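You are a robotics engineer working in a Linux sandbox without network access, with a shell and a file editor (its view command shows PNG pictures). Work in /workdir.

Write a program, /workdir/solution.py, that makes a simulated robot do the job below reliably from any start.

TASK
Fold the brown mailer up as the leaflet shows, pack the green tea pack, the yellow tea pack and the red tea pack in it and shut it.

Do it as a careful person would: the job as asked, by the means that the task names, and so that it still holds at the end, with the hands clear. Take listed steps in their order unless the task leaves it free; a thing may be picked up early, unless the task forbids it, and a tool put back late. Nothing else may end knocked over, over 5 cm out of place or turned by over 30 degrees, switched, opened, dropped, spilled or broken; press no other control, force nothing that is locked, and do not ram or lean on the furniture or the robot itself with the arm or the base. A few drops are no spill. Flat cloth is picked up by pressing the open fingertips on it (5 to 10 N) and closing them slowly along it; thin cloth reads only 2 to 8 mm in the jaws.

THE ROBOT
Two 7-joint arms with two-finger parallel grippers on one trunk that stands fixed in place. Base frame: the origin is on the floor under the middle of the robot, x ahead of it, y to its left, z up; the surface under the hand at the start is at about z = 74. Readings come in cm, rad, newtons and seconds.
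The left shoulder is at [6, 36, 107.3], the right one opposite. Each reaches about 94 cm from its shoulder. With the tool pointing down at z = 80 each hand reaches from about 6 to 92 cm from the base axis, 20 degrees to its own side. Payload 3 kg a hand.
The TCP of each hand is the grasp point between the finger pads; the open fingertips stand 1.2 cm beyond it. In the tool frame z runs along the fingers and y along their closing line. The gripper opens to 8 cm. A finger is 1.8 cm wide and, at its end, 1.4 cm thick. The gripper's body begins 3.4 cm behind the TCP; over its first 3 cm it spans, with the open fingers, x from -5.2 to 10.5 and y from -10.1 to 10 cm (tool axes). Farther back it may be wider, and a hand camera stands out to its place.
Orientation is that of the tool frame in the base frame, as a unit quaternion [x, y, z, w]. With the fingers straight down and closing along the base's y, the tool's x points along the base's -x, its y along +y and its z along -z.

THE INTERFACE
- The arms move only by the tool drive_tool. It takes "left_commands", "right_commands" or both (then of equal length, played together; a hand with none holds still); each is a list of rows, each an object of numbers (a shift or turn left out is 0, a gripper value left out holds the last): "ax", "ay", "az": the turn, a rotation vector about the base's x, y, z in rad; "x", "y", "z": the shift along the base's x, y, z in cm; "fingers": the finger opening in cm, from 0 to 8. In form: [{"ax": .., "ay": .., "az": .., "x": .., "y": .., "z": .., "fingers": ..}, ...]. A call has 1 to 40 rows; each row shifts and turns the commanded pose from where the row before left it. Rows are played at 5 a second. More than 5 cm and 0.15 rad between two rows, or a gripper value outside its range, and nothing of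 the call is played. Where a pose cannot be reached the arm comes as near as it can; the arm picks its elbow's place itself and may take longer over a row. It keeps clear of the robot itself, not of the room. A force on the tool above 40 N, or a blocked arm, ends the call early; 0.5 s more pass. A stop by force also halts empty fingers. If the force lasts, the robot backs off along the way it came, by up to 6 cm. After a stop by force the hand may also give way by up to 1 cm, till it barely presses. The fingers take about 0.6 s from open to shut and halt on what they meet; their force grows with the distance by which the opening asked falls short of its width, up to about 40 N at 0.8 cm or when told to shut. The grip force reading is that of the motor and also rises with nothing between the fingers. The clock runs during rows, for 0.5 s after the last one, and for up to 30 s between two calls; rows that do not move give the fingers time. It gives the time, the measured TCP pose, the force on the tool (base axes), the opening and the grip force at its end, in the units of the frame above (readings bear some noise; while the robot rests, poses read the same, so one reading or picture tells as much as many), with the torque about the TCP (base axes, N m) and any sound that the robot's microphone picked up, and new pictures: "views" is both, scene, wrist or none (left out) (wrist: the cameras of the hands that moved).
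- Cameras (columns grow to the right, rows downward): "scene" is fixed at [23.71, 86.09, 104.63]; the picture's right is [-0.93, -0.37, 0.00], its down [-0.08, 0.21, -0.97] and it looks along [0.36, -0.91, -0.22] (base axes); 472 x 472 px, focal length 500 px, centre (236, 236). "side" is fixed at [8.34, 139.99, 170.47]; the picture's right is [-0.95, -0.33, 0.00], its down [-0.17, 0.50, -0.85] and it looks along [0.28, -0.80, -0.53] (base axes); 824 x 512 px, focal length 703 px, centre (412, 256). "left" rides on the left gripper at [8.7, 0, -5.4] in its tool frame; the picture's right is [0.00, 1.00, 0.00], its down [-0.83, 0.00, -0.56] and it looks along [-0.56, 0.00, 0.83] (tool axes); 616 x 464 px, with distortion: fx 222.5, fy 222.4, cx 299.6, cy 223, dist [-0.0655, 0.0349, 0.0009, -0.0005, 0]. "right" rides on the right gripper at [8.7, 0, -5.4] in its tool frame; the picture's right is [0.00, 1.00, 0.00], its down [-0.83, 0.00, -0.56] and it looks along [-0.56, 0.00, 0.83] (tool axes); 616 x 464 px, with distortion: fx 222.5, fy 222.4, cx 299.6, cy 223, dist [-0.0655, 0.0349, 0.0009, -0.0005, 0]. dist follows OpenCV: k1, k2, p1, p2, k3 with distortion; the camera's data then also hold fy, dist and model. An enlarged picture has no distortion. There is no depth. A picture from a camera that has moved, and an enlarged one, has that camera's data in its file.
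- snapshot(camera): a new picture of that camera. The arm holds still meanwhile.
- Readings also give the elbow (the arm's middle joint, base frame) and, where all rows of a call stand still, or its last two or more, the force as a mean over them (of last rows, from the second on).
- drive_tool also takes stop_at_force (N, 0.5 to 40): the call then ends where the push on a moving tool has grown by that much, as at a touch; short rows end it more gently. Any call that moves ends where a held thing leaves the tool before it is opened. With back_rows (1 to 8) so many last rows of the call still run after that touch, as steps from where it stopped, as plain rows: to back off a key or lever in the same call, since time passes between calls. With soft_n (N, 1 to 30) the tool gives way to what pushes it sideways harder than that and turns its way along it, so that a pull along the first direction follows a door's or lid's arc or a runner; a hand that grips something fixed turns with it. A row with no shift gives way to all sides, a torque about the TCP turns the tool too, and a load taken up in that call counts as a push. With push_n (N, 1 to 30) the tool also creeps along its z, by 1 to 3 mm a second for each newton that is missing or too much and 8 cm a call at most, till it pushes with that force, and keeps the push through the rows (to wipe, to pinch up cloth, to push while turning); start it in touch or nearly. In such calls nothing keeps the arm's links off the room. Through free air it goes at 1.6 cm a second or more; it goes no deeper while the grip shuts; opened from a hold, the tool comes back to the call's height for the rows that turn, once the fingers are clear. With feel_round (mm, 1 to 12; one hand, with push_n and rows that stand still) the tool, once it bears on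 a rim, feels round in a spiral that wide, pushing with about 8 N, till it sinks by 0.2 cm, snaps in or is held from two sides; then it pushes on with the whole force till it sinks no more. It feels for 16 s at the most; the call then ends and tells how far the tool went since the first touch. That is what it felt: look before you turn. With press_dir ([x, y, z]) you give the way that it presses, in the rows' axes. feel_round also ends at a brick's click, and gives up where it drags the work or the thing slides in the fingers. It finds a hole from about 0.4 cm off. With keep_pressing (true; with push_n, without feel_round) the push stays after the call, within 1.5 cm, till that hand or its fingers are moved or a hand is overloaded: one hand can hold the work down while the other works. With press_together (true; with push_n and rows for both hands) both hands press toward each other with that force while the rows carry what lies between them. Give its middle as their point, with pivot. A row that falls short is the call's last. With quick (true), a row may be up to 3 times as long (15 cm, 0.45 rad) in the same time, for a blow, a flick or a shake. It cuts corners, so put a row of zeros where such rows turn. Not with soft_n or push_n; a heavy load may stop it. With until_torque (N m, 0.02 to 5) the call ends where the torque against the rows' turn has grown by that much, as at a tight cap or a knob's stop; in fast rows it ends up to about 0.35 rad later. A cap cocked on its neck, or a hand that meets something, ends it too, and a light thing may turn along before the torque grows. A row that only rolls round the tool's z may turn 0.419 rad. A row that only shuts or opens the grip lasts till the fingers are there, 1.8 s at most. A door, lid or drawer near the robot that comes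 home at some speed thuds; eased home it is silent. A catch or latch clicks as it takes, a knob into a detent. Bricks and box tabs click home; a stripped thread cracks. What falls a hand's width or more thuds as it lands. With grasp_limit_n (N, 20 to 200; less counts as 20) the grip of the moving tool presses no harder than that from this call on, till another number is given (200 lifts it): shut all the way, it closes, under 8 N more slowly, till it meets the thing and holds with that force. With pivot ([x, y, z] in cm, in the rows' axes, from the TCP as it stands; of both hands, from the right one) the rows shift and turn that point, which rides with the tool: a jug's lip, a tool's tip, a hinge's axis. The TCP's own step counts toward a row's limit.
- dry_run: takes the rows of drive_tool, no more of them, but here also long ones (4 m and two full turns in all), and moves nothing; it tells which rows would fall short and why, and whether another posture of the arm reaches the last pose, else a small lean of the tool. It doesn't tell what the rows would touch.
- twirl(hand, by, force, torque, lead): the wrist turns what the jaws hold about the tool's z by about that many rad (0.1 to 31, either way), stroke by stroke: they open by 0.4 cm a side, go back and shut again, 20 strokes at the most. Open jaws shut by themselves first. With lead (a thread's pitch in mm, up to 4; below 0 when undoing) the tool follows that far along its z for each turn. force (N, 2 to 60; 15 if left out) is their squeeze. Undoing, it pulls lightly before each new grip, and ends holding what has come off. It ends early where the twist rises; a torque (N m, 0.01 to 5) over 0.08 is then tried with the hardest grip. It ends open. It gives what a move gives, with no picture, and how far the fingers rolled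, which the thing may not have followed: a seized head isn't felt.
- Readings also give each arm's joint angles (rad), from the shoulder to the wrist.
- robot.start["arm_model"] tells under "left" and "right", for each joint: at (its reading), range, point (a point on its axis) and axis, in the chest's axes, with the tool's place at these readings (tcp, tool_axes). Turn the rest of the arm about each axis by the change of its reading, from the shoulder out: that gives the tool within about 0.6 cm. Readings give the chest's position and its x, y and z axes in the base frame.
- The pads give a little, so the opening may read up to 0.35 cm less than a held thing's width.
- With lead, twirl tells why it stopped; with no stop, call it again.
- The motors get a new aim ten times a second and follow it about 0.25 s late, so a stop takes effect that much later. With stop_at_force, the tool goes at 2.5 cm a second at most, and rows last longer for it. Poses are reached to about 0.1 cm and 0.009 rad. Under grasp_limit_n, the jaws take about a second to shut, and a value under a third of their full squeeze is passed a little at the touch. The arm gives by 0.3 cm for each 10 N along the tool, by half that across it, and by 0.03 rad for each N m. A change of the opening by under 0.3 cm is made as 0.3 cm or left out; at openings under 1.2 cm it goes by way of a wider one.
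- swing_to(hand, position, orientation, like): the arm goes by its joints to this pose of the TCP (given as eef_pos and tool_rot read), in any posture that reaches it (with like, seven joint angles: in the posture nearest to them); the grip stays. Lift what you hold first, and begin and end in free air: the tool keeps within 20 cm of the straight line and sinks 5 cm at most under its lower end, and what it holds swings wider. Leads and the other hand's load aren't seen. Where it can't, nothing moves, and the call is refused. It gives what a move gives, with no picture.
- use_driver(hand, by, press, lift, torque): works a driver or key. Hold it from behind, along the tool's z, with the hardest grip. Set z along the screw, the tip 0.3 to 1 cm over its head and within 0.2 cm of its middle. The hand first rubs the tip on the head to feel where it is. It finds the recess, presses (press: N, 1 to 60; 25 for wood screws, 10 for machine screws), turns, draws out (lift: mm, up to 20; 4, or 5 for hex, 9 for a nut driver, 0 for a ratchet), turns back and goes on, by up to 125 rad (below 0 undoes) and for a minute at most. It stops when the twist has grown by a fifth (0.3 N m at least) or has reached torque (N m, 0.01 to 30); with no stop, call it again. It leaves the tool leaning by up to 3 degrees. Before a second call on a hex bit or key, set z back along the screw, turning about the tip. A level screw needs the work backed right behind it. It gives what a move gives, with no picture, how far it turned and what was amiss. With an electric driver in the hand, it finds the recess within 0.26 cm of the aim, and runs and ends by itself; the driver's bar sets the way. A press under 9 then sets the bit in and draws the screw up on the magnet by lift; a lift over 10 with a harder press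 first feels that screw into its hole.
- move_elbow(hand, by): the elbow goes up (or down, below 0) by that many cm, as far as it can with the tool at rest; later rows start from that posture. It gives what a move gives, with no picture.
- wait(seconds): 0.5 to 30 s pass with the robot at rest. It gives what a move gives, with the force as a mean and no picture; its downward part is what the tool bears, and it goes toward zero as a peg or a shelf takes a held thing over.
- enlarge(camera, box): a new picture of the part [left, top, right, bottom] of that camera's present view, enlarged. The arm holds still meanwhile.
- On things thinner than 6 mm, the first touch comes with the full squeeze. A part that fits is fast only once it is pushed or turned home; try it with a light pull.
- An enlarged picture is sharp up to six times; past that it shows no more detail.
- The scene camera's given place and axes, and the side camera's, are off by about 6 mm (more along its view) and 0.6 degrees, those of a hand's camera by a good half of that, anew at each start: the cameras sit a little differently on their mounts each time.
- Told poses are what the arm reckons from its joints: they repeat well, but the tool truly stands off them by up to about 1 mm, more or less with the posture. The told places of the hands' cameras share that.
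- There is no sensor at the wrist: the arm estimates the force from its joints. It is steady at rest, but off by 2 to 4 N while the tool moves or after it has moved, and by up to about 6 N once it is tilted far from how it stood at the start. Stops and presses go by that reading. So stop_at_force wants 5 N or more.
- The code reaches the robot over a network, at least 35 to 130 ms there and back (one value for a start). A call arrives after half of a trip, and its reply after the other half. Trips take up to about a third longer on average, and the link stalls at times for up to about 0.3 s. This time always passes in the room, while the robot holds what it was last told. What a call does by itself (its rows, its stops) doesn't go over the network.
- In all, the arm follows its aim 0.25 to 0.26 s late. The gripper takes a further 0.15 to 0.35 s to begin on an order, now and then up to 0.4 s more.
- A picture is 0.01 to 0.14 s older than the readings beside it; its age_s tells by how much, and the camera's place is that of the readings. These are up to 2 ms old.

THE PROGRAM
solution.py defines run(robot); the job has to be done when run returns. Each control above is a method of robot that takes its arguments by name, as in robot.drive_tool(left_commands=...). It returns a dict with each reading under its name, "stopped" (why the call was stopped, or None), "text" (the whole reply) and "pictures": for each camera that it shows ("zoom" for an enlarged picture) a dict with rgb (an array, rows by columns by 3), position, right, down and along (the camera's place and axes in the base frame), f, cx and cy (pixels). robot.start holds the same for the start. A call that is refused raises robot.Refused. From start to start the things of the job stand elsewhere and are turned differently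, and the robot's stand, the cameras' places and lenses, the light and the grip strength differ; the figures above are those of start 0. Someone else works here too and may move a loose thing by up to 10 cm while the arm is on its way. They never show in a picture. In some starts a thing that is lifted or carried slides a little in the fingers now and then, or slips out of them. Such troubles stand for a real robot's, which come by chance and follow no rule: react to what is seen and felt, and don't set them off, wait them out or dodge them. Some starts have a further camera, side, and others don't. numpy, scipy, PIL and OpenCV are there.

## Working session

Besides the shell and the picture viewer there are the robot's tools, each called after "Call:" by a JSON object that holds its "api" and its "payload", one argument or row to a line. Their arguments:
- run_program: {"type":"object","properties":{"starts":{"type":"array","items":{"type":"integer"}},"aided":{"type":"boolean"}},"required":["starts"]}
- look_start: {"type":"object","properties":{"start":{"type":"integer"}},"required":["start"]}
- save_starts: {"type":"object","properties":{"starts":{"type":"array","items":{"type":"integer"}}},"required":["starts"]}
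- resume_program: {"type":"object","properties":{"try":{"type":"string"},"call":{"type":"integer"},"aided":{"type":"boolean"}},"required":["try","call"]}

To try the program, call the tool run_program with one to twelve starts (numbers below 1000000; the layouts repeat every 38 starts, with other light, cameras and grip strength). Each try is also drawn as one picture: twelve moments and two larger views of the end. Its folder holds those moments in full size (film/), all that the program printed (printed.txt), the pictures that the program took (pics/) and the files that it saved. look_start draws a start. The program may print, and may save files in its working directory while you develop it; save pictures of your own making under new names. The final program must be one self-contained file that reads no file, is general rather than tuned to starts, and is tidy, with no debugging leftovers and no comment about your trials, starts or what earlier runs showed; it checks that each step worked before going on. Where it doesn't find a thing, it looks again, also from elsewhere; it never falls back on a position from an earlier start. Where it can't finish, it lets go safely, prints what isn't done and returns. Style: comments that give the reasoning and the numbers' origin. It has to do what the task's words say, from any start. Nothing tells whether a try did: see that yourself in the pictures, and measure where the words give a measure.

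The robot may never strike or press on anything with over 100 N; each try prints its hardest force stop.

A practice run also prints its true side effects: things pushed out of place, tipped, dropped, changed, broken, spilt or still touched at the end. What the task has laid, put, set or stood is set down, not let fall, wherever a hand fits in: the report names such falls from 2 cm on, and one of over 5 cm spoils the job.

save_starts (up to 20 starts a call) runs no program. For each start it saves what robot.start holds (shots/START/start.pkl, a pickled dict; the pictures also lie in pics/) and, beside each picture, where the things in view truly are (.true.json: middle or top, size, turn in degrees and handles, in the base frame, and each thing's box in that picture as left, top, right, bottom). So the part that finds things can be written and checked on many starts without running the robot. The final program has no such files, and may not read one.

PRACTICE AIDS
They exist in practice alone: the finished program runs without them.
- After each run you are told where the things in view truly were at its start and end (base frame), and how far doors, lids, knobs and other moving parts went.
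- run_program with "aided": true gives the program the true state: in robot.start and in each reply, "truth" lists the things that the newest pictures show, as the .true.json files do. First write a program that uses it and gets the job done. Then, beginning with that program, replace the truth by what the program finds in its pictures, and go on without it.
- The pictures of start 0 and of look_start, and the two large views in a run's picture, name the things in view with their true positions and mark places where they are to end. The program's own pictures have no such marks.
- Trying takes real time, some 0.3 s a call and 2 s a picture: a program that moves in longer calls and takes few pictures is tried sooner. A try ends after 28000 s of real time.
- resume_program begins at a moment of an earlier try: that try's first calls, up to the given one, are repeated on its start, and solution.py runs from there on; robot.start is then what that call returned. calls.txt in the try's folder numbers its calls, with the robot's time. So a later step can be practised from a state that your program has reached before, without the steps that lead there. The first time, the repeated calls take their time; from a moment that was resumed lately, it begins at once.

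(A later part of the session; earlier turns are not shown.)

Call:
{"api": "run_program", "payload": {
  "starts": [12,19,38,39,40,41],
  "aided": true
}}

```text
start 12: the program ran to its end; ended at 1001 s after 523 calls; force stops 1, the hardest at 40 N; side effects: none; picture: runs/084_start12/film.png
truly, at the start (base frame, cm): brown mailer middle [61.3, 7.0, 74.1], turned -63.0 degrees; green tea pack middle [80.7, 35.6, 75.5], turned 84.0 degrees; brown mailer inside top [61.7, 7.1, 74.3], turned -63.0 degrees; yellow tea pack middle [56.1, -28.1, 75.5], turned 88.0 degrees; red tea pack middle [57.0, -21.4, 75.5], turned 88.0 degrees; brown mailer right front ear middle [59.2, -7.8, 74.1], turned to -0.0 degrees (shut 90.0, open 0.0); brown mailer left front ear middle [48.0, 13.7, 74.1], turned to -0.0 degrees (shut 90.0, open 0.0); brown mailer right inner wall middle [70.2, -10.0, 74.1], turned to 0.0 degrees (shut 90.0, open 0.0); brown mailer left wall top middle [53.9, 21.1, 74.1], turned to 0.0 degrees (shut 90.0, open 0.0); brown mailer left outer wall middle [55.4, 18.3, 74.1], turned to -0.0 degrees (shut 90.0, open 0.0); brown mailer left inner wall middle [52.5, 24.0, 74.1], turned to 0.0 degrees (shut 90.0, open 0.0); brown mailer right wall top middle [68.7, -7.2, 74.1], turned to 0.0 degrees (shut 90.0, open 0.0); brown mailer right outer wall middle [67.2, -4.4, 74.1], turned to -0.0 degrees (shut 90.0, open 0.0); brown mailer left back ear middle [63.4, 21.7, 74.1], turned to 0.0 degrees (shut 90.0, open 0.0); brown mailer front wall middle [53.5, 2.9, 74.1], turned to 0.0 degrees (shut 90.0, open 0.0); brown mailer back wall middle [69.1, 11.0, 74.1], turned to -0.0 degrees (shut 90.0, open 0.0)
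truly, at the end (base frame, cm): brown mailer middle [53.7, 0.2, 74.1], turned -103.0 degrees; green tea pack middle [54.9, 5.9, 75.8], turned 77.0 degrees; brown mailer inside top [54.1, 0.1, 74.3], turned -103.0 degrees; yellow tea pack middle [53.9, 1.6, 75.8], turned 77.0 degrees; red tea pack middle [52.7, -3.9, 75.8], turned 77.0 degrees; brown mailer right wall top middle [51.5, -9.1, 80.0], turned to 89.8 degrees (shut 90.0, open 0.0); brown mailer left wall top middle [55.9, 9.5, 80.0], turned to 89.4 degrees (shut 90.0, open 0.0); brown mailer left front ear middle [52.6, 10.2, 77.0], turned to 89.5 degrees (shut 90.0, open 0.0); brown mailer right outer wall middle [51.4, -9.4, 77.1], turned to 89.5 degrees (shut 90.0, open 0.0); brown mailer right back ear middle [54.6, -9.8, 76.9], turned to 89.5 degrees (shut 90.0, open 0.0); brown mailer right lid wing middle [51.7, -8.1, 77.7], turned to 94.2 degrees (shut 90.0, open 0.0); brown mailer left outer wall middle [55.9, 9.8, 77.1], turned to 89.5 degrees (shut 90.0, open 0.0); brown mailer right inner wall middle [51.6, -8.7, 77.1], turned to 89.5 degrees (shut 90.0, open 0.0); brown mailer left lid wing middle [55.6, 8.5, 77.7], turned to 94.0 degrees (shut 90.0, open 0.0); brown mailer left inner wall middle [55.8, 9.1, 77.1], turned to 89.9 degrees (shut 90.0, open 0.0); brown mailer right front ear middle [48.3, -8.3, 77.0], turned to 89.5 degrees (shut 90.0, open 0.0)
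truly, parts that move: brown mailer right front ear turns from 90 (shut) to 0 (open) degrees: -0 at the start, -0 to 158.9 on the way, 89.5 at the end; brown mailer left front ear turns from 90 (shut) to 0 (open) degrees: -0 at the start, -0.3 to 159.2 on the way, 89.5 at the end; brown mailer right inner wall turns from 90 (shut) to 0 (open) degrees: 0 at the start, 0 to 112.1 on the way, 89.5 at the end; brown mailer left wall top turns from 90 (shut) to 0 (open) degrees: 0 at the start, 0 to 90.8 on the way, 89.4 at the end; brown mailer left outer wall turns from 90 (shut) to 0 (open) degrees: -0 at the start, -0 to 90.4 on the way, 89.5 at the end; brown mailer left inner wall turns from 90 (shut) to 0 (open) degrees: 0 at the start, 0 to 110.1 on the way, 89.9 at the end; brown mailer right wall top turns from 90 (shut) to 0 (open) degrees: 0 at the start, 0 to 91.5 on the way, 89.8 at the end; brown mailer right outer wall turns from 90 (shut) to 0 (open) degrees: -0 at the start, -0 to 90.4 on the way, 89.5 at the end
Trying again, as stopped in row 8 (left hand): the force on the tool passed its limit at 40 N (the readings are from after the stop); the commanded pose is now the measured one.
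Trying again, as stopped in row 13 (right hand): the held thing left the tool; the commanded pose is now the measured one.
done 523

start 19: the program ran to its end; ended at 935 s after 444 calls; force stops 0; side effects: none; picture: runs/084_start19/film.png
truly, at the start (base frame, cm): brown mailer middle [55.9, 17.3, 74.1], turned -164.0 degrees; green tea pack middle [57.4, 39.3, 75.5], turned 122.0 degrees; brown mailer inside top [56.0, 16.9, 74.3], turned -164.0 degrees; yellow tea pack middle [64.3, -35.4, 75.5], turned 2.0 degrees; red tea pack middle [51.2, -23.9, 75.5], turned 66.0 degrees; brown mailer left front ear middle [65.1, 29.0, 74.1], turned to -0.0 degrees (shut 90.0, open 0.0); brown mailer front wall middle [53.5, 25.7, 74.1], turned to 0.0 degrees (shut 90.0, open 0.0); brown mailer left outer wall middle [68.1, 20.8, 74.1], turned to -0.0 degrees (shut 90.0, open 0.0); brown mailer left wall top middle [71.2, 21.7, 74.1], turned to 0.0 degrees (shut 90.0, open 0.0); brown mailer left inner wall middle [74.3, 22.6, 74.1], turned to 0.0 degrees (shut 90.0, open 0.0); brown mailer right front ear middle [41.8, 22.3, 74.1], turned to -0.0 degrees (shut 90.0, open 0.0); brown mailer tuck flap middle [62.9, -7.4, 74.1], turned to -0.0 degrees (shut 90.0, open 0.0); brown mailer left back ear middle [69.9, 12.3, 74.1], turned to 0.0 degrees (shut 90.0, open 0.0); brown mailer back wall middle [58.3, 8.8, 74.1], turned to -0.0 degrees (shut 90.0, open 0.0); brown mailer right outer wall middle [43.6, 13.8, 74.1], turned to -0.0 degrees (shut 90.0, open 0.0); brown mailer right wall top middle [40.5, 12.9, 74.1], turned to 0.0 degrees (shut 90.0, open 0.0)
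truly, at the end (base frame, cm): brown mailer middle [53.9, -0.5, 74.1], turned -105.0 degrees; green tea pack middle [55.0, 5.3, 75.8], turned 75.0 degrees; brown mailer inside top [54.3, -0.6, 74.3], turned -105.0 degrees; yellow tea pack middle [54.2, 1.3, 75.8], turned -105.0 degrees; red tea pack middle [52.6, -4.5, 75.8], turned 75.0 degrees; brown mailer right wall top middle [51.4, -9.7, 80.0], turned to 89.6 degrees (shut 90.0, open 0.0); brown mailer left wall top middle [56.4, 8.7, 80.0], turned to 88.7 degrees (shut 90.0, open 0.0); brown mailer right outer wall middle [51.3, -10.0, 77.1], turned to 89.5 degrees (shut 90.0, open 0.0); brown mailer right back ear middle [54.5, -10.5, 76.9], turned to 89.5 degrees (shut 90.0, open 0.0); brown mailer right lid wing middle [51.6, -8.7, 77.8], turned to 94.4 degrees (shut 90.0, open 0.0); brown mailer right inner wall middle [51.5, -9.3, 77.1], turned to 89.6 degrees (shut 90.0, open 0.0); brown mailer left front ear middle [53.2, 9.6, 77.0], turned to 89.5 degrees (shut 90.0, open 0.0); brown mailer right front ear middle [48.2, -8.8, 77.0], turned to 89.5 degrees (shut 90.0, open 0.0); brown mailer left outer wall middle [56.5, 9.0, 77.1], turned to 89.5 degrees (shut 90.0, open 0.0); brown mailer left lid wing middle [56.1, 7.8, 77.8], turned to 92.7 degrees (shut 90.0, open 0.0); brown mailer left inner wall middle [56.3, 8.3, 77.1], turned to 90.6 degrees (shut 90.0, open 0.0)
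truly, parts that move: brown mailer left front ear turns from 90 (shut) to 0 (open) degrees: -0 at the start, -2.6 to 158 on the way, 89.5 at the end; brown mailer front wall turns from 90 (shut) to 0 (open) degrees: 0 at the start, 0 to 92.2 on the way, 89.1 at the end; brown mailer left outer wall turns from 90 (shut) to 0 (open) degrees: -0 at the start, -0.1 to 90 on the way, 89.5 at the end; brown mailer left wall top turns from 90 (shut) to 0 (open) degrees: 0 at the start, 0 to 91 on the way, 88.7 at the end; brown mailer left inner wall turns from 90 (shut) to 0 (open) degrees: 0 at the start, 0 to 110.4 on the way, 90.6 at the end; brown mailer right front ear turns from 90 (shut) to 0 (open) degrees: -0 at the start, -0 to 157 on the way, 89.5 at the end; brown mailer tuck flap turns from 90 (shut) to 0 (open) degrees: -0 at the start, -0.4 to 110.9 on the way, 90.4 at the end; brown mailer left back ear turns from 90 (shut) to 0 (open) degrees: 0 at the start, 0 to 158.9 on the way, 89.5 at the end
done 444

start 38: the program ran to its end; ended at 1115 s after 530 calls; force stops 5, the hardest at 40 N; side effects: none; picture: runs/084_start38/film.png
truly, at the start (base frame, cm): brown mailer middle [56.0, -0.2, 74.1], turned -36.0 degrees; green tea pack middle [53.7, 36.0, 75.5], turned 163.0 degrees; brown mailer inside top [56.2, 0.1, 74.3], turned -36.0 degrees; yellow tea pack middle [65.0, -27.3, 75.5], turned -21.0 degrees; red tea pack middle [50.8, -28.4, 75.5], turned 60.0 degrees; brown mailer left back ear middle [51.3, 13.9, 74.1], turned to 0.0 degrees (shut 90.0, open 0.0); brown mailer left lid wing middle [57.6, 20.4, 74.1], turned to 0.0 degrees (shut 90.0, open 0.0); brown mailer back wall middle [61.2, 6.9, 74.1],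 turned to -0.0 degrees (shut 90.0, open 0.0); brown mailer lid middle [66.3, 13.9, 74.1], turned to -0.0 degrees (shut 90.0, open 0.0); brown mailer left outer wall middle [45.7, 7.3, 74.1], turned to -0.0 degrees (shut 90.0, open 0.0); brown mailer left wall top middle [43.1, 9.3, 74.1], turned to 0.0 degrees (shut 90.0, open 0.0); brown mailer right front ear middle [60.6, -14.4, 74.1], turned to -0.0 degrees (shut 90.0, open 0.0); brown mailer left inner wall middle [40.5, 11.1, 74.1], turned to 0.0 degrees (shut 90.0, open 0.0); brown mailer tuck flap middle [71.2, 20.5, 74.1], turned to -0.0 degrees (shut 90.0, open 0.0); brown mailer left front ear middle [41.1, 0.0, 74.1], turned to -0.0 degrees (shut 90.0, open 0.0); brown mailer right inner wall middle [71.4, -11.5, 74.1], turned to 0.0 degrees (shut 90.0, open 0.0)
truly, at the end (base frame, cm): brown mailer middle [52.8, 0.7, 74.1], turned -102.0 degrees; green tea pack middle [54.4, 6.6, 75.8], turned -103.0 degrees; brown mailer inside top [53.2, 0.6, 74.3], turned -102.0 degrees; red tea pack middle [51.9, -3.4, 75.8], turned 78.0 degrees; brown mailer left wall top middle [54.9, 10.0, 80.0], turned to 88.7 degrees (shut 90.0, open 0.0); brown mailer right wall top middle [50.8, -8.6, 80.0], turned to 90.4 degrees (shut 90.0, open 0.0); brown mailer left front ear middle [51.6, 10.7, 77.0], turned to 89.5 degrees (shut 90.0, open 0.0); brown mailer left outer wall middle [55.0, 10.3, 77.1], turned to 89.5 degrees (shut 90.0, open 0.0); brown mailer left lid wing middle [54.7, 9.1, 77.7], turned to 92.2 degrees (shut 90.0, open 0.0); brown mailer left inner wall middle [54.8, 9.6, 77.1], turned to 90.6 degrees (shut 90.0, open 0.0); brown mailer right outer wall middle [50.7, -8.9, 77.1], turned to 89.5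 degrees (shut 90.0, open 0.0); brown mailer right back ear middle [54.0, -9.3, 76.9], turned to 89.5 degrees (shut 90.0, open 0.0); brown mailer right lid wing middle [51.0, -7.7, 77.7], turned to 93.5 degrees (shut 90.0, open 0.0); brown mailer right inner wall middle [50.9, -8.2, 77.1], turned to 88.9 degrees (shut 90.0, open 0.0); brown mailer right front ear middle [47.5, -7.9, 77.0], turned to 89.5 degrees (shut 90.0, open 0.0); brown mailer left back ear middle [58.0, 9.3, 76.9], turned to 89.5 degrees (shut 90.0, open 0.0)
truly, parts that move: brown mailer left back ear turns from 90 (shut) to 0 (open) degrees: 0 at the start, 0 to 157.7 on the way, 89.5 at the end; brown mailer left lid wing turns from 90 (shut) to 0 (open) degrees: 0 at the start, 0 to 157.7 on the way, 92.2 at the end; brown mailer back wall turns from 90 (shut) to 0 (open) degrees: -0 at the start, -0 to 91.3 on the way, 91.2 at the end; brown mailer lid turns from 90 (shut) to 0 (open) degrees: -0 at the start, -1.4 to 89.9 on the way, 89.9 at the end; brown mailer left outer wall turns from 90 (shut) to 0 (open) degrees: -0 at the start, -0 to 90.5 on the way, 89.5 at the end; brown mailer left wall top turns from 90 (shut) to 0 (open) degrees: 0 at the start, -0.1 to 99.3 on the way, 88.7 at the end; brown mailer right front ear turns from 90 (shut) to 0 (open) degrees: -0 at the start, -0 to 158.3 on the way, 89.5 at the end; brown mailer left inner wall turns from 90 (shut) to 0 (open) degrees: 0 at the start, -1.6 to 110 on the way, 90.6 at the end
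Trying again, as the tabs on the left have not clicked home.
done 530

start 39: the program ran to its end; ended at 931 s after 463 calls; force stops 2, the hardest at 40 N; side effects: none; picture: runs/084_start39/film.png
truly, at the start (base frame, cm): brown mailer middle [47.0, -4.7, 74.1], turned -88.0 degrees; green tea pack middle [62.0, 18.1, 75.5], turned -130.0 degrees; brown mailer inside top [47.4, -4.7, 74.3], turned -88.0 degrees; yellow tea pack middle [37.3, -37.8, 75.5], turned -11.0 degrees; red tea pack middle [64.0, -23.4, 75.5], turned 84.0 degrees; brown mailer left lid wing middle [64.1, 6.8, 74.1], turned to 0.0 degrees (shut 90.0, open 0.0); brown mailer left back ear middle [55.2, 7.8, 74.1], turned to 0.0 degrees (shut 90.0, open 0.0); brown mailer right inner wall middle [47.7, -23.8, 74.1], turned to 0.0 degrees (shut 90.0, open 0.0); brown mailer right wall top middle [47.6, -20.6, 74.1], turned to 0.0 degrees (shut 90.0, open 0.0); brown mailer left inner wall middle [46.2, 14.5, 74.1], turned to 0.0 degrees (shut 90.0, open 0.0); brown mailer left wall top middle [46.4, 11.3, 74.1], turned to 0.0 degrees (shut 90.0, open 0.0); leaflet middle [87.7, -3.2, 87.3], turned -87.0 degrees; brown mailer left outer wall middle [46.5, 8.1, 74.1], turned to -0.0 degrees (shut 90.0, open 0.0); brown mailer right outer wall middle [47.5, -17.4, 74.1], turned to -0.0 degrees (shut 90.0, open 0.0); brown mailer lid middle [64.4, -4.0, 74.1], turned to -0.0 degrees (shut 90.0, open 0.0); brown mailer tuck flap middle [72.7, -3.7, 74.1], turned to -0.0 degrees (shut 90.0, open 0.0)
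truly, at the end (base frame, cm): brown mailer middle [52.1, -0.3, 74.1], turned -104.0 degrees; green tea pack middle [53.5, 5.5, 75.8], turned -105.0 degrees; brown mailer inside top [52.5, -0.4, 74.3], turned -104.0 degrees; yellow tea pack middle [52.4, 1.5, 75.8], turned -105.0 degrees; red tea pack middle [51.0, -4.4, 75.8], turned 76.0 degrees; brown mailer right wall top middle [49.7, -9.6, 80.0], turned to 90.4 degrees (shut 90.0, open 0.0); brown mailer left wall top middle [54.4, 8.9, 80.0], turned to 89.3 degrees (shut 90.0, open 0.0); brown mailer right outer wall middle [49.6, -9.9, 77.1], turned to 89.5 degrees (shut 90.0, open 0.0); brown mailer right back ear middle [52.9, -10.4, 76.9], turned to 89.5 degrees (shut 90.0, open 0.0); brown mailer right lid wing middle [49.9, -8.7, 77.7], turned to 91.0 degrees (shut 90.0, open 0.0); brown mailer left front ear middle [51.2, 9.7, 77.0], turned to 89.5 degrees (shut 90.0, open 0.0); brown mailer right inner wall middle [49.8, -9.2, 77.1], turned to 88.9 degrees (shut 90.0, open 0.0); brown mailer right front ear middle [46.5, -8.7, 77.0], turned to 89.5 degrees (shut 90.0, open 0.0); brown mailer left outer wall middle [54.5, 9.2, 77.1], turned to 89.5 degrees (shut 90.0, open 0.0); brown mailer left lid wing middle [54.1, 8.0, 77.7], turned to 93.3 degrees (shut 90.0, open 0.0); brown mailer left inner wall middle [54.3, 8.5, 77.1], turned to 89.9 degrees (shut 90.0, open 0.0)
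truly, parts that move: brown mailer left lid wing turns from 90 (shut) to 0 (open) degrees: 0 at the start, 0 to 159.4 on the way, 93.3 at the end; brown mailer left back ear turns from 90 (shut) to 0 (open) degrees: 0 at the start, 0 to 157.9 on the way, 89.5 at the end; brown mailer right inner wall turns from 90 (shut) to 0 (open) degrees: 0 at the start, 0 to 111.2 on the way, 88.9 at the end; brown mailer right wall top turns from 90 (shut) to 0 (open) degrees: 0 at the start, 0 to 91.5 on the way, 90.4 at the end; brown mailer left inner wall turns from 90 (shut) to 0 (open) degrees: 0 at the start, -1.4 to 110 on the way, 89.9 at the end; brown mailer left wall top turns from 90 (shut) to 0 (open) degrees: 0 at the start, 0 to 99.3 on the way, 89.3 at the end; brown mailer left outer wall turns from 90 (shut) to 0 (open) degrees: -0 at the start, -0 to 90.5 on the way, 89.5 at the end; brown mailer right outer wall turns from 90 (shut) to 0 (open) degrees: -0 at the start, -0 to 90 on the way, 89.5 at the end
done 463

start 40: the program ran to its end; ended at 843 s after 411 calls; force stops 0; side effects: none; picture: runs/084_start40/film.png
truly, at the start (base frame, cm): brown mailer middle [57.8, -6.9, 74.1], turned -73.0 degrees; green tea pack middle [75.3, 31.0, 75.5], turned -166.0 degrees; brown mailer inside top [58.2, -6.7, 74.3], turned -73.0 degrees; yellow tea pack middle [55.8, -36.3, 75.5], turned -166.0 degrees; red tea pack middle [66.4, -42.2, 75.5], turned -144.0 degrees; brown mailer left inner wall middle [52.3, 11.5, 74.1], turned to 0.0 degrees (shut 90.0, open 0.0); brown mailer left wall top middle [53.2, 8.5, 74.1], turned to 0.0 degrees (shut 90.0, open 0.0); brown mailer left outer wall middle [54.1, 5.4, 74.1], turned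 to -0.0 degrees (shut 90.0, open 0.0); brown mailer left back ear middle [62.6, 7.2, 74.1], turned to 0.0 degrees (shut 90.0, open 0.0); brown mailer right inner wall middle [63.3, -25.2, 74.1], turned to 0.0 degrees (shut 90.0, open 0.0); brown mailer right wall top middle [62.4, -22.2, 74.1], turned to 0.0 degrees (shut 90.0, open 0.0); brown mailer right front ear middle [52.9, -20.9, 74.1], turned to -0.0 degrees (shut 90.0, open 0.0); brown mailer left front ear middle [46.0, 2.3, 74.1], turned to -0.0 degrees (shut 90.0, open 0.0); brown mailer right outer wall middle [61.4, -19.1, 74.1], turned to -0.0 degrees (shut 90.0, open 0.0); brown mailer left lid wing middle [71.5, 8.6, 74.1], turned to 0.0 degrees (shut 90.0, open 0.0); brown mailer back wall middle [66.2, -4.3, 74.1], turned to -0.0 degrees (shut 90.0, open 0.0)
truly, at the end (base frame, cm): brown mailer middle [54.3, -0.7, 74.1], turned -104.0 degrees; green tea pack middle [55.8, 5.3, 75.8], turned -103.0 degrees; brown mailer inside top [54.7, -0.8, 74.3], turned -104.0 degrees; yellow tea pack middle [54.6, 1.2, 75.8], turned 77.0 degrees; red tea pack middle [53.1, -4.7, 75.8], turned -103.0 degrees; brown mailer right wall top middle [52.1, -9.9, 80.0], turned to 88.9 degrees (shut 90.0, open 0.0); brown mailer left wall top middle [56.5, 8.6, 80.0], turned to 88.0 degrees (shut 90.0, open 0.0); brown mailer right outer wall middle [52.0, -10.3, 77.1], turned to 89.5 degrees (shut 90.0, open 0.0); brown mailer right lid wing middle [52.2, -9.0, 77.7], turned to 92.6 degrees (shut 90.0, open 0.0); brown mailer right back ear middle [55.2, -10.7, 76.9], turned to 89.5 degrees (shut 90.0, open 0.0); brown mailer right inner wall middle [52.2, -9.6, 77.1], turned to 90.4 degrees (shut 90.0, open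 0.0); brown mailer right front ear middle [48.8, -9.2, 77.0], turned to 89.5 degrees (shut 90.0, open 0.0); brown mailer left front ear middle [53.3, 9.3, 77.0], turned to 89.5 degrees (shut 90.0, open 0.0); brown mailer left outer wall middle [56.6, 8.9, 77.1], turned to 89.5 degrees (shut 90.0, open 0.0); brown mailer left lid wing middle [56.3, 7.7, 77.7], turned to 91.4 degrees (shut 90.0, open 0.0); brown mailer left inner wall middle [56.4, 8.2, 77.1], turned to 91.3 degrees (shut 90.0, open 0.0)
truly, parts that move: brown mailer left inner wall turns from 90 (shut) to 0 (open) degrees: 0 at the start, 0 to 109.5 on the way, 91.3 at the end; brown mailer left wall top turns from 90 (shut) to 0 (open) degrees: 0 at the start, 0 to 91.5 on the way, 88 at the end; brown mailer left outer wall turns from 90 (shut) to 0 (open) degrees: -0 at the start, -0 to 90.4 on the way, 89.5 at the end; brown mailer left back ear turns from 90 (shut) to 0 (open) degrees: 0 at the start, 0 to 157.6 on the way, 89.5 at the end; brown mailer right inner wall turns from 90 (shut) to 0 (open) degrees: 0 at the start, -1 to 110.9 on the way, 90.4 at the end; brown mailer right wall top turns from 90 (shut) to 0 (open) degrees: 0 at the start, -0.1 to 90.3 on the way, 88.9 at the end; brown mailer right front ear turns from 90 (shut) to 0 (open) degrees: -0 at the start, -0 to 156.8 on the way, 89.5 at the end; brown mailer left front ear turns from 90 (shut) to 0 (open) degrees: -0 at the start, -4.1 to 156.8 on the way, 89.5 at the end
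done 411

start 41: the program ran to its end; ended at 921 s after 465 calls; force stops 2, the hardest at 40 N; side effects: none; picture: runs/084_start41/film.png
truly, at the start (base frame, cm): brown mailer middle [47.5, 0.8, 74.1], turned -92.0 degrees; green tea pack middle [53.7, 28.7, 75.5], turned -91.0 degrees; brown mailer inside top [47.9, 0.8, 74.3], turned -92.0 degrees; yellow tea pack middle [42.1, -27.5, 75.5], turned 102.0 degrees; red tea pack middle [55.7, -27.3, 75.5], turned -172.0 degrees; brown mailer left back ear middle [56.6, 12.6, 74.1], turned to 0.0 degrees (shut 90.0, open 0.0); brown mailer left lid wing middle [65.5, 11.0, 74.1], turned to 0.0 degrees (shut 90.0, open 0.0); brown mailer left inner wall middle [48.2, 20.0, 74.1], turned to 0.0 degrees (shut 90.0, open 0.0); brown mailer left wall top middle [48.1, 16.8, 74.1], turned to 0.0 degrees (shut 90.0, open 0.0); brown mailer left outer wall middle [48.0, 13.6, 74.1], turned to -0.0 degrees (shut 90.0, open 0.0); brown mailer lid middle [64.9, 0.1, 74.1], turned to -0.0 degrees (shut 90.0, open 0.0); brown mailer back wall middle [56.3, 0.5, 74.1], turned to -0.0 degrees (shut 90.0, open 0.0); leaflet middle [87.5, 6.8, 87.3], turned -92.0 degrees; brown mailer left front ear middle [39.3, 13.3, 74.1], turned to -0.0 degrees (shut 90.0, open 0.0); brown mailer tuck flap middle [73.2, -0.2, 74.1], turned to -0.0 degrees (shut 90.0, open 0.0); brown mailer right inner wall middle [46.7, -18.3, 74.1], turned to 0.0 degrees (shut 90.0, open 0.0)
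truly, at the end (base frame, cm): brown mailer middle [50.1, -0.4, 74.1], turned -103.0 degrees; green tea pack middle [51.2, 5.5, 75.8], turned -102.0 degrees; brown mailer inside top [50.5, -0.5, 74.3], turned -103.0 degrees; yellow tea pack middle [50.2, 1.5, 75.8], turned 78.0 degrees; red tea pack middle [48.9, -4.5, 75.8], turned 78.0 degrees; brown mailer right wall top middle [48.0, -9.7, 80.0], turned to 89.7 degrees (shut 90.0, open 0.0); brown mailer left wall top middle [52.1, 8.9, 80.0], turned to 88.7 degrees (shut 90.0, open 0.0); brown mailer right outer wall middle [47.9, -10.1, 77.1], turned to 89.5 degrees (shut 90.0, open 0.0); brown mailer right back ear middle [51.2, -10.4, 76.9], turned to 89.5 degrees (shut 90.0, open 0.0); brown mailer right lid wing middle [48.1, -8.8, 77.8], turned to 92.5 degrees (shut 90.0, open 0.0); brown mailer right inner wall middle [48.1, -9.4, 77.1], turned to 89.6 degrees (shut 90.0, open 0.0); brown mailer left front ear middle [48.9, 9.6, 77.0], turned to 89.5 degrees (shut 90.0, open 0.0); brown mailer left outer wall middle [52.2, 9.2, 77.1], turned to 89.5 degrees (shut 90.0, open 0.0); brown mailer left lid wing middle [51.9, 8.0, 77.8], turned to 92.7 degrees (shut 90.0, open 0.0); brown mailer right front ear middle [44.8, -9.0, 77.0], turned to 89.5 degrees (shut 90.0, open 0.0); brown mailer left inner wall middle [52.1, 8.5, 77.1], turned to 90.6 degrees (shut 90.0, open 0.0)
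truly, parts that move: brown mailer left back ear turns from 90 (shut) to 0 (open) degrees: 0 at the start, 0 to 158.5 on the way, 89.5 at the end; brown mailer left lid wing turns from 90 (shut) to 0 (open) degrees: 0 at the start, 0 to 158.3 on the way, 92.7 at the end; brown mailer left inner wall turns from 90 (shut) to 0 (open) degrees: 0 at the start, -1.5 to 110.4 on the way, 90.6 at the end; brown mailer left wall top turns from 90 (shut) to 0 (open) degrees: 0 at the start, 0 to 90.9 on the way, 88.7 at the end; brown mailer left outer wall turns from 90 (shut) to 0 (open) degrees: -0 at the start, -0 to 90.3 on the way, 89.5 at the end; brown mailer lid turns from 90 (shut) to 0 (open) degrees: -0 at the start, -1.2 to 89.4 on the way, 89.4 at the end; brown mailer back wall turns from 90 (shut) to 0 (open) degrees: -0 at the start, -0 to 91.3 on the way, 91.3 at the end; brown mailer left front ear turns from 90 (shut) to 0 (open) degrees: -0 at the start, -2.3 to 155.6 on the way, 89.5 at the end
done 465
```

```bash
cd /workdir && ls && cat mk && wc -l p*.py
```

```text
avg.npy
core.py
cs.py
ctl.py
dev.py
e.py
e_show.py
e_tab.py
f2.py
f3.py
fake.py
fl.py
kin.py
lg.py
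lib0.py
links.py
loc.py
log.txt
m1.png
m2.png
mk
model.py
mont.py
nv.py
old
p1.py
p2.py
p3.py
p4.py
p5.py
p6.py
pics
pm.py
runs
rv.py
scan.py
see.py
shots
solution.py
stages.py
stages_063.py
start0
summ.py
t.py
t2.py
t_all.py
vis.py
#!/bin/bash
# mk            final program ; mk dev [e.py]   with instrumentation ; mk res RUN CALL [e.py]  resume build
cd /workdir; cat p1.py p2.py p3.py p4.py p5.py p6.py > solution.py
if [ "$1" = dev ]; then echo "STATE=None" >> solution.py; cat dev.py $2 >> solution.py; fi
if [ "$1" = res ]; then cat model.py >> solution.py; python - $2 $3 >> solution.py <<'P'
import sys,glob
L=[l for l in open(glob.glob('runs/%s*'%sys.argv[1])[0]+'/states.txt') if int(l.split()[0])<=int(sys.argv[2])]
print('STATE=%s; N0=%s'%(L[-1].split(' ',1)[1].strip(),sys.argv[2]))
P
cat dev.py $4 >> solution.py; fi
  188 p1.py
  183 p2.py
  196 p3.py
  169 p4.py
  308 p5.py
  387 p6.py
    6 pm.py
 1437 total
```

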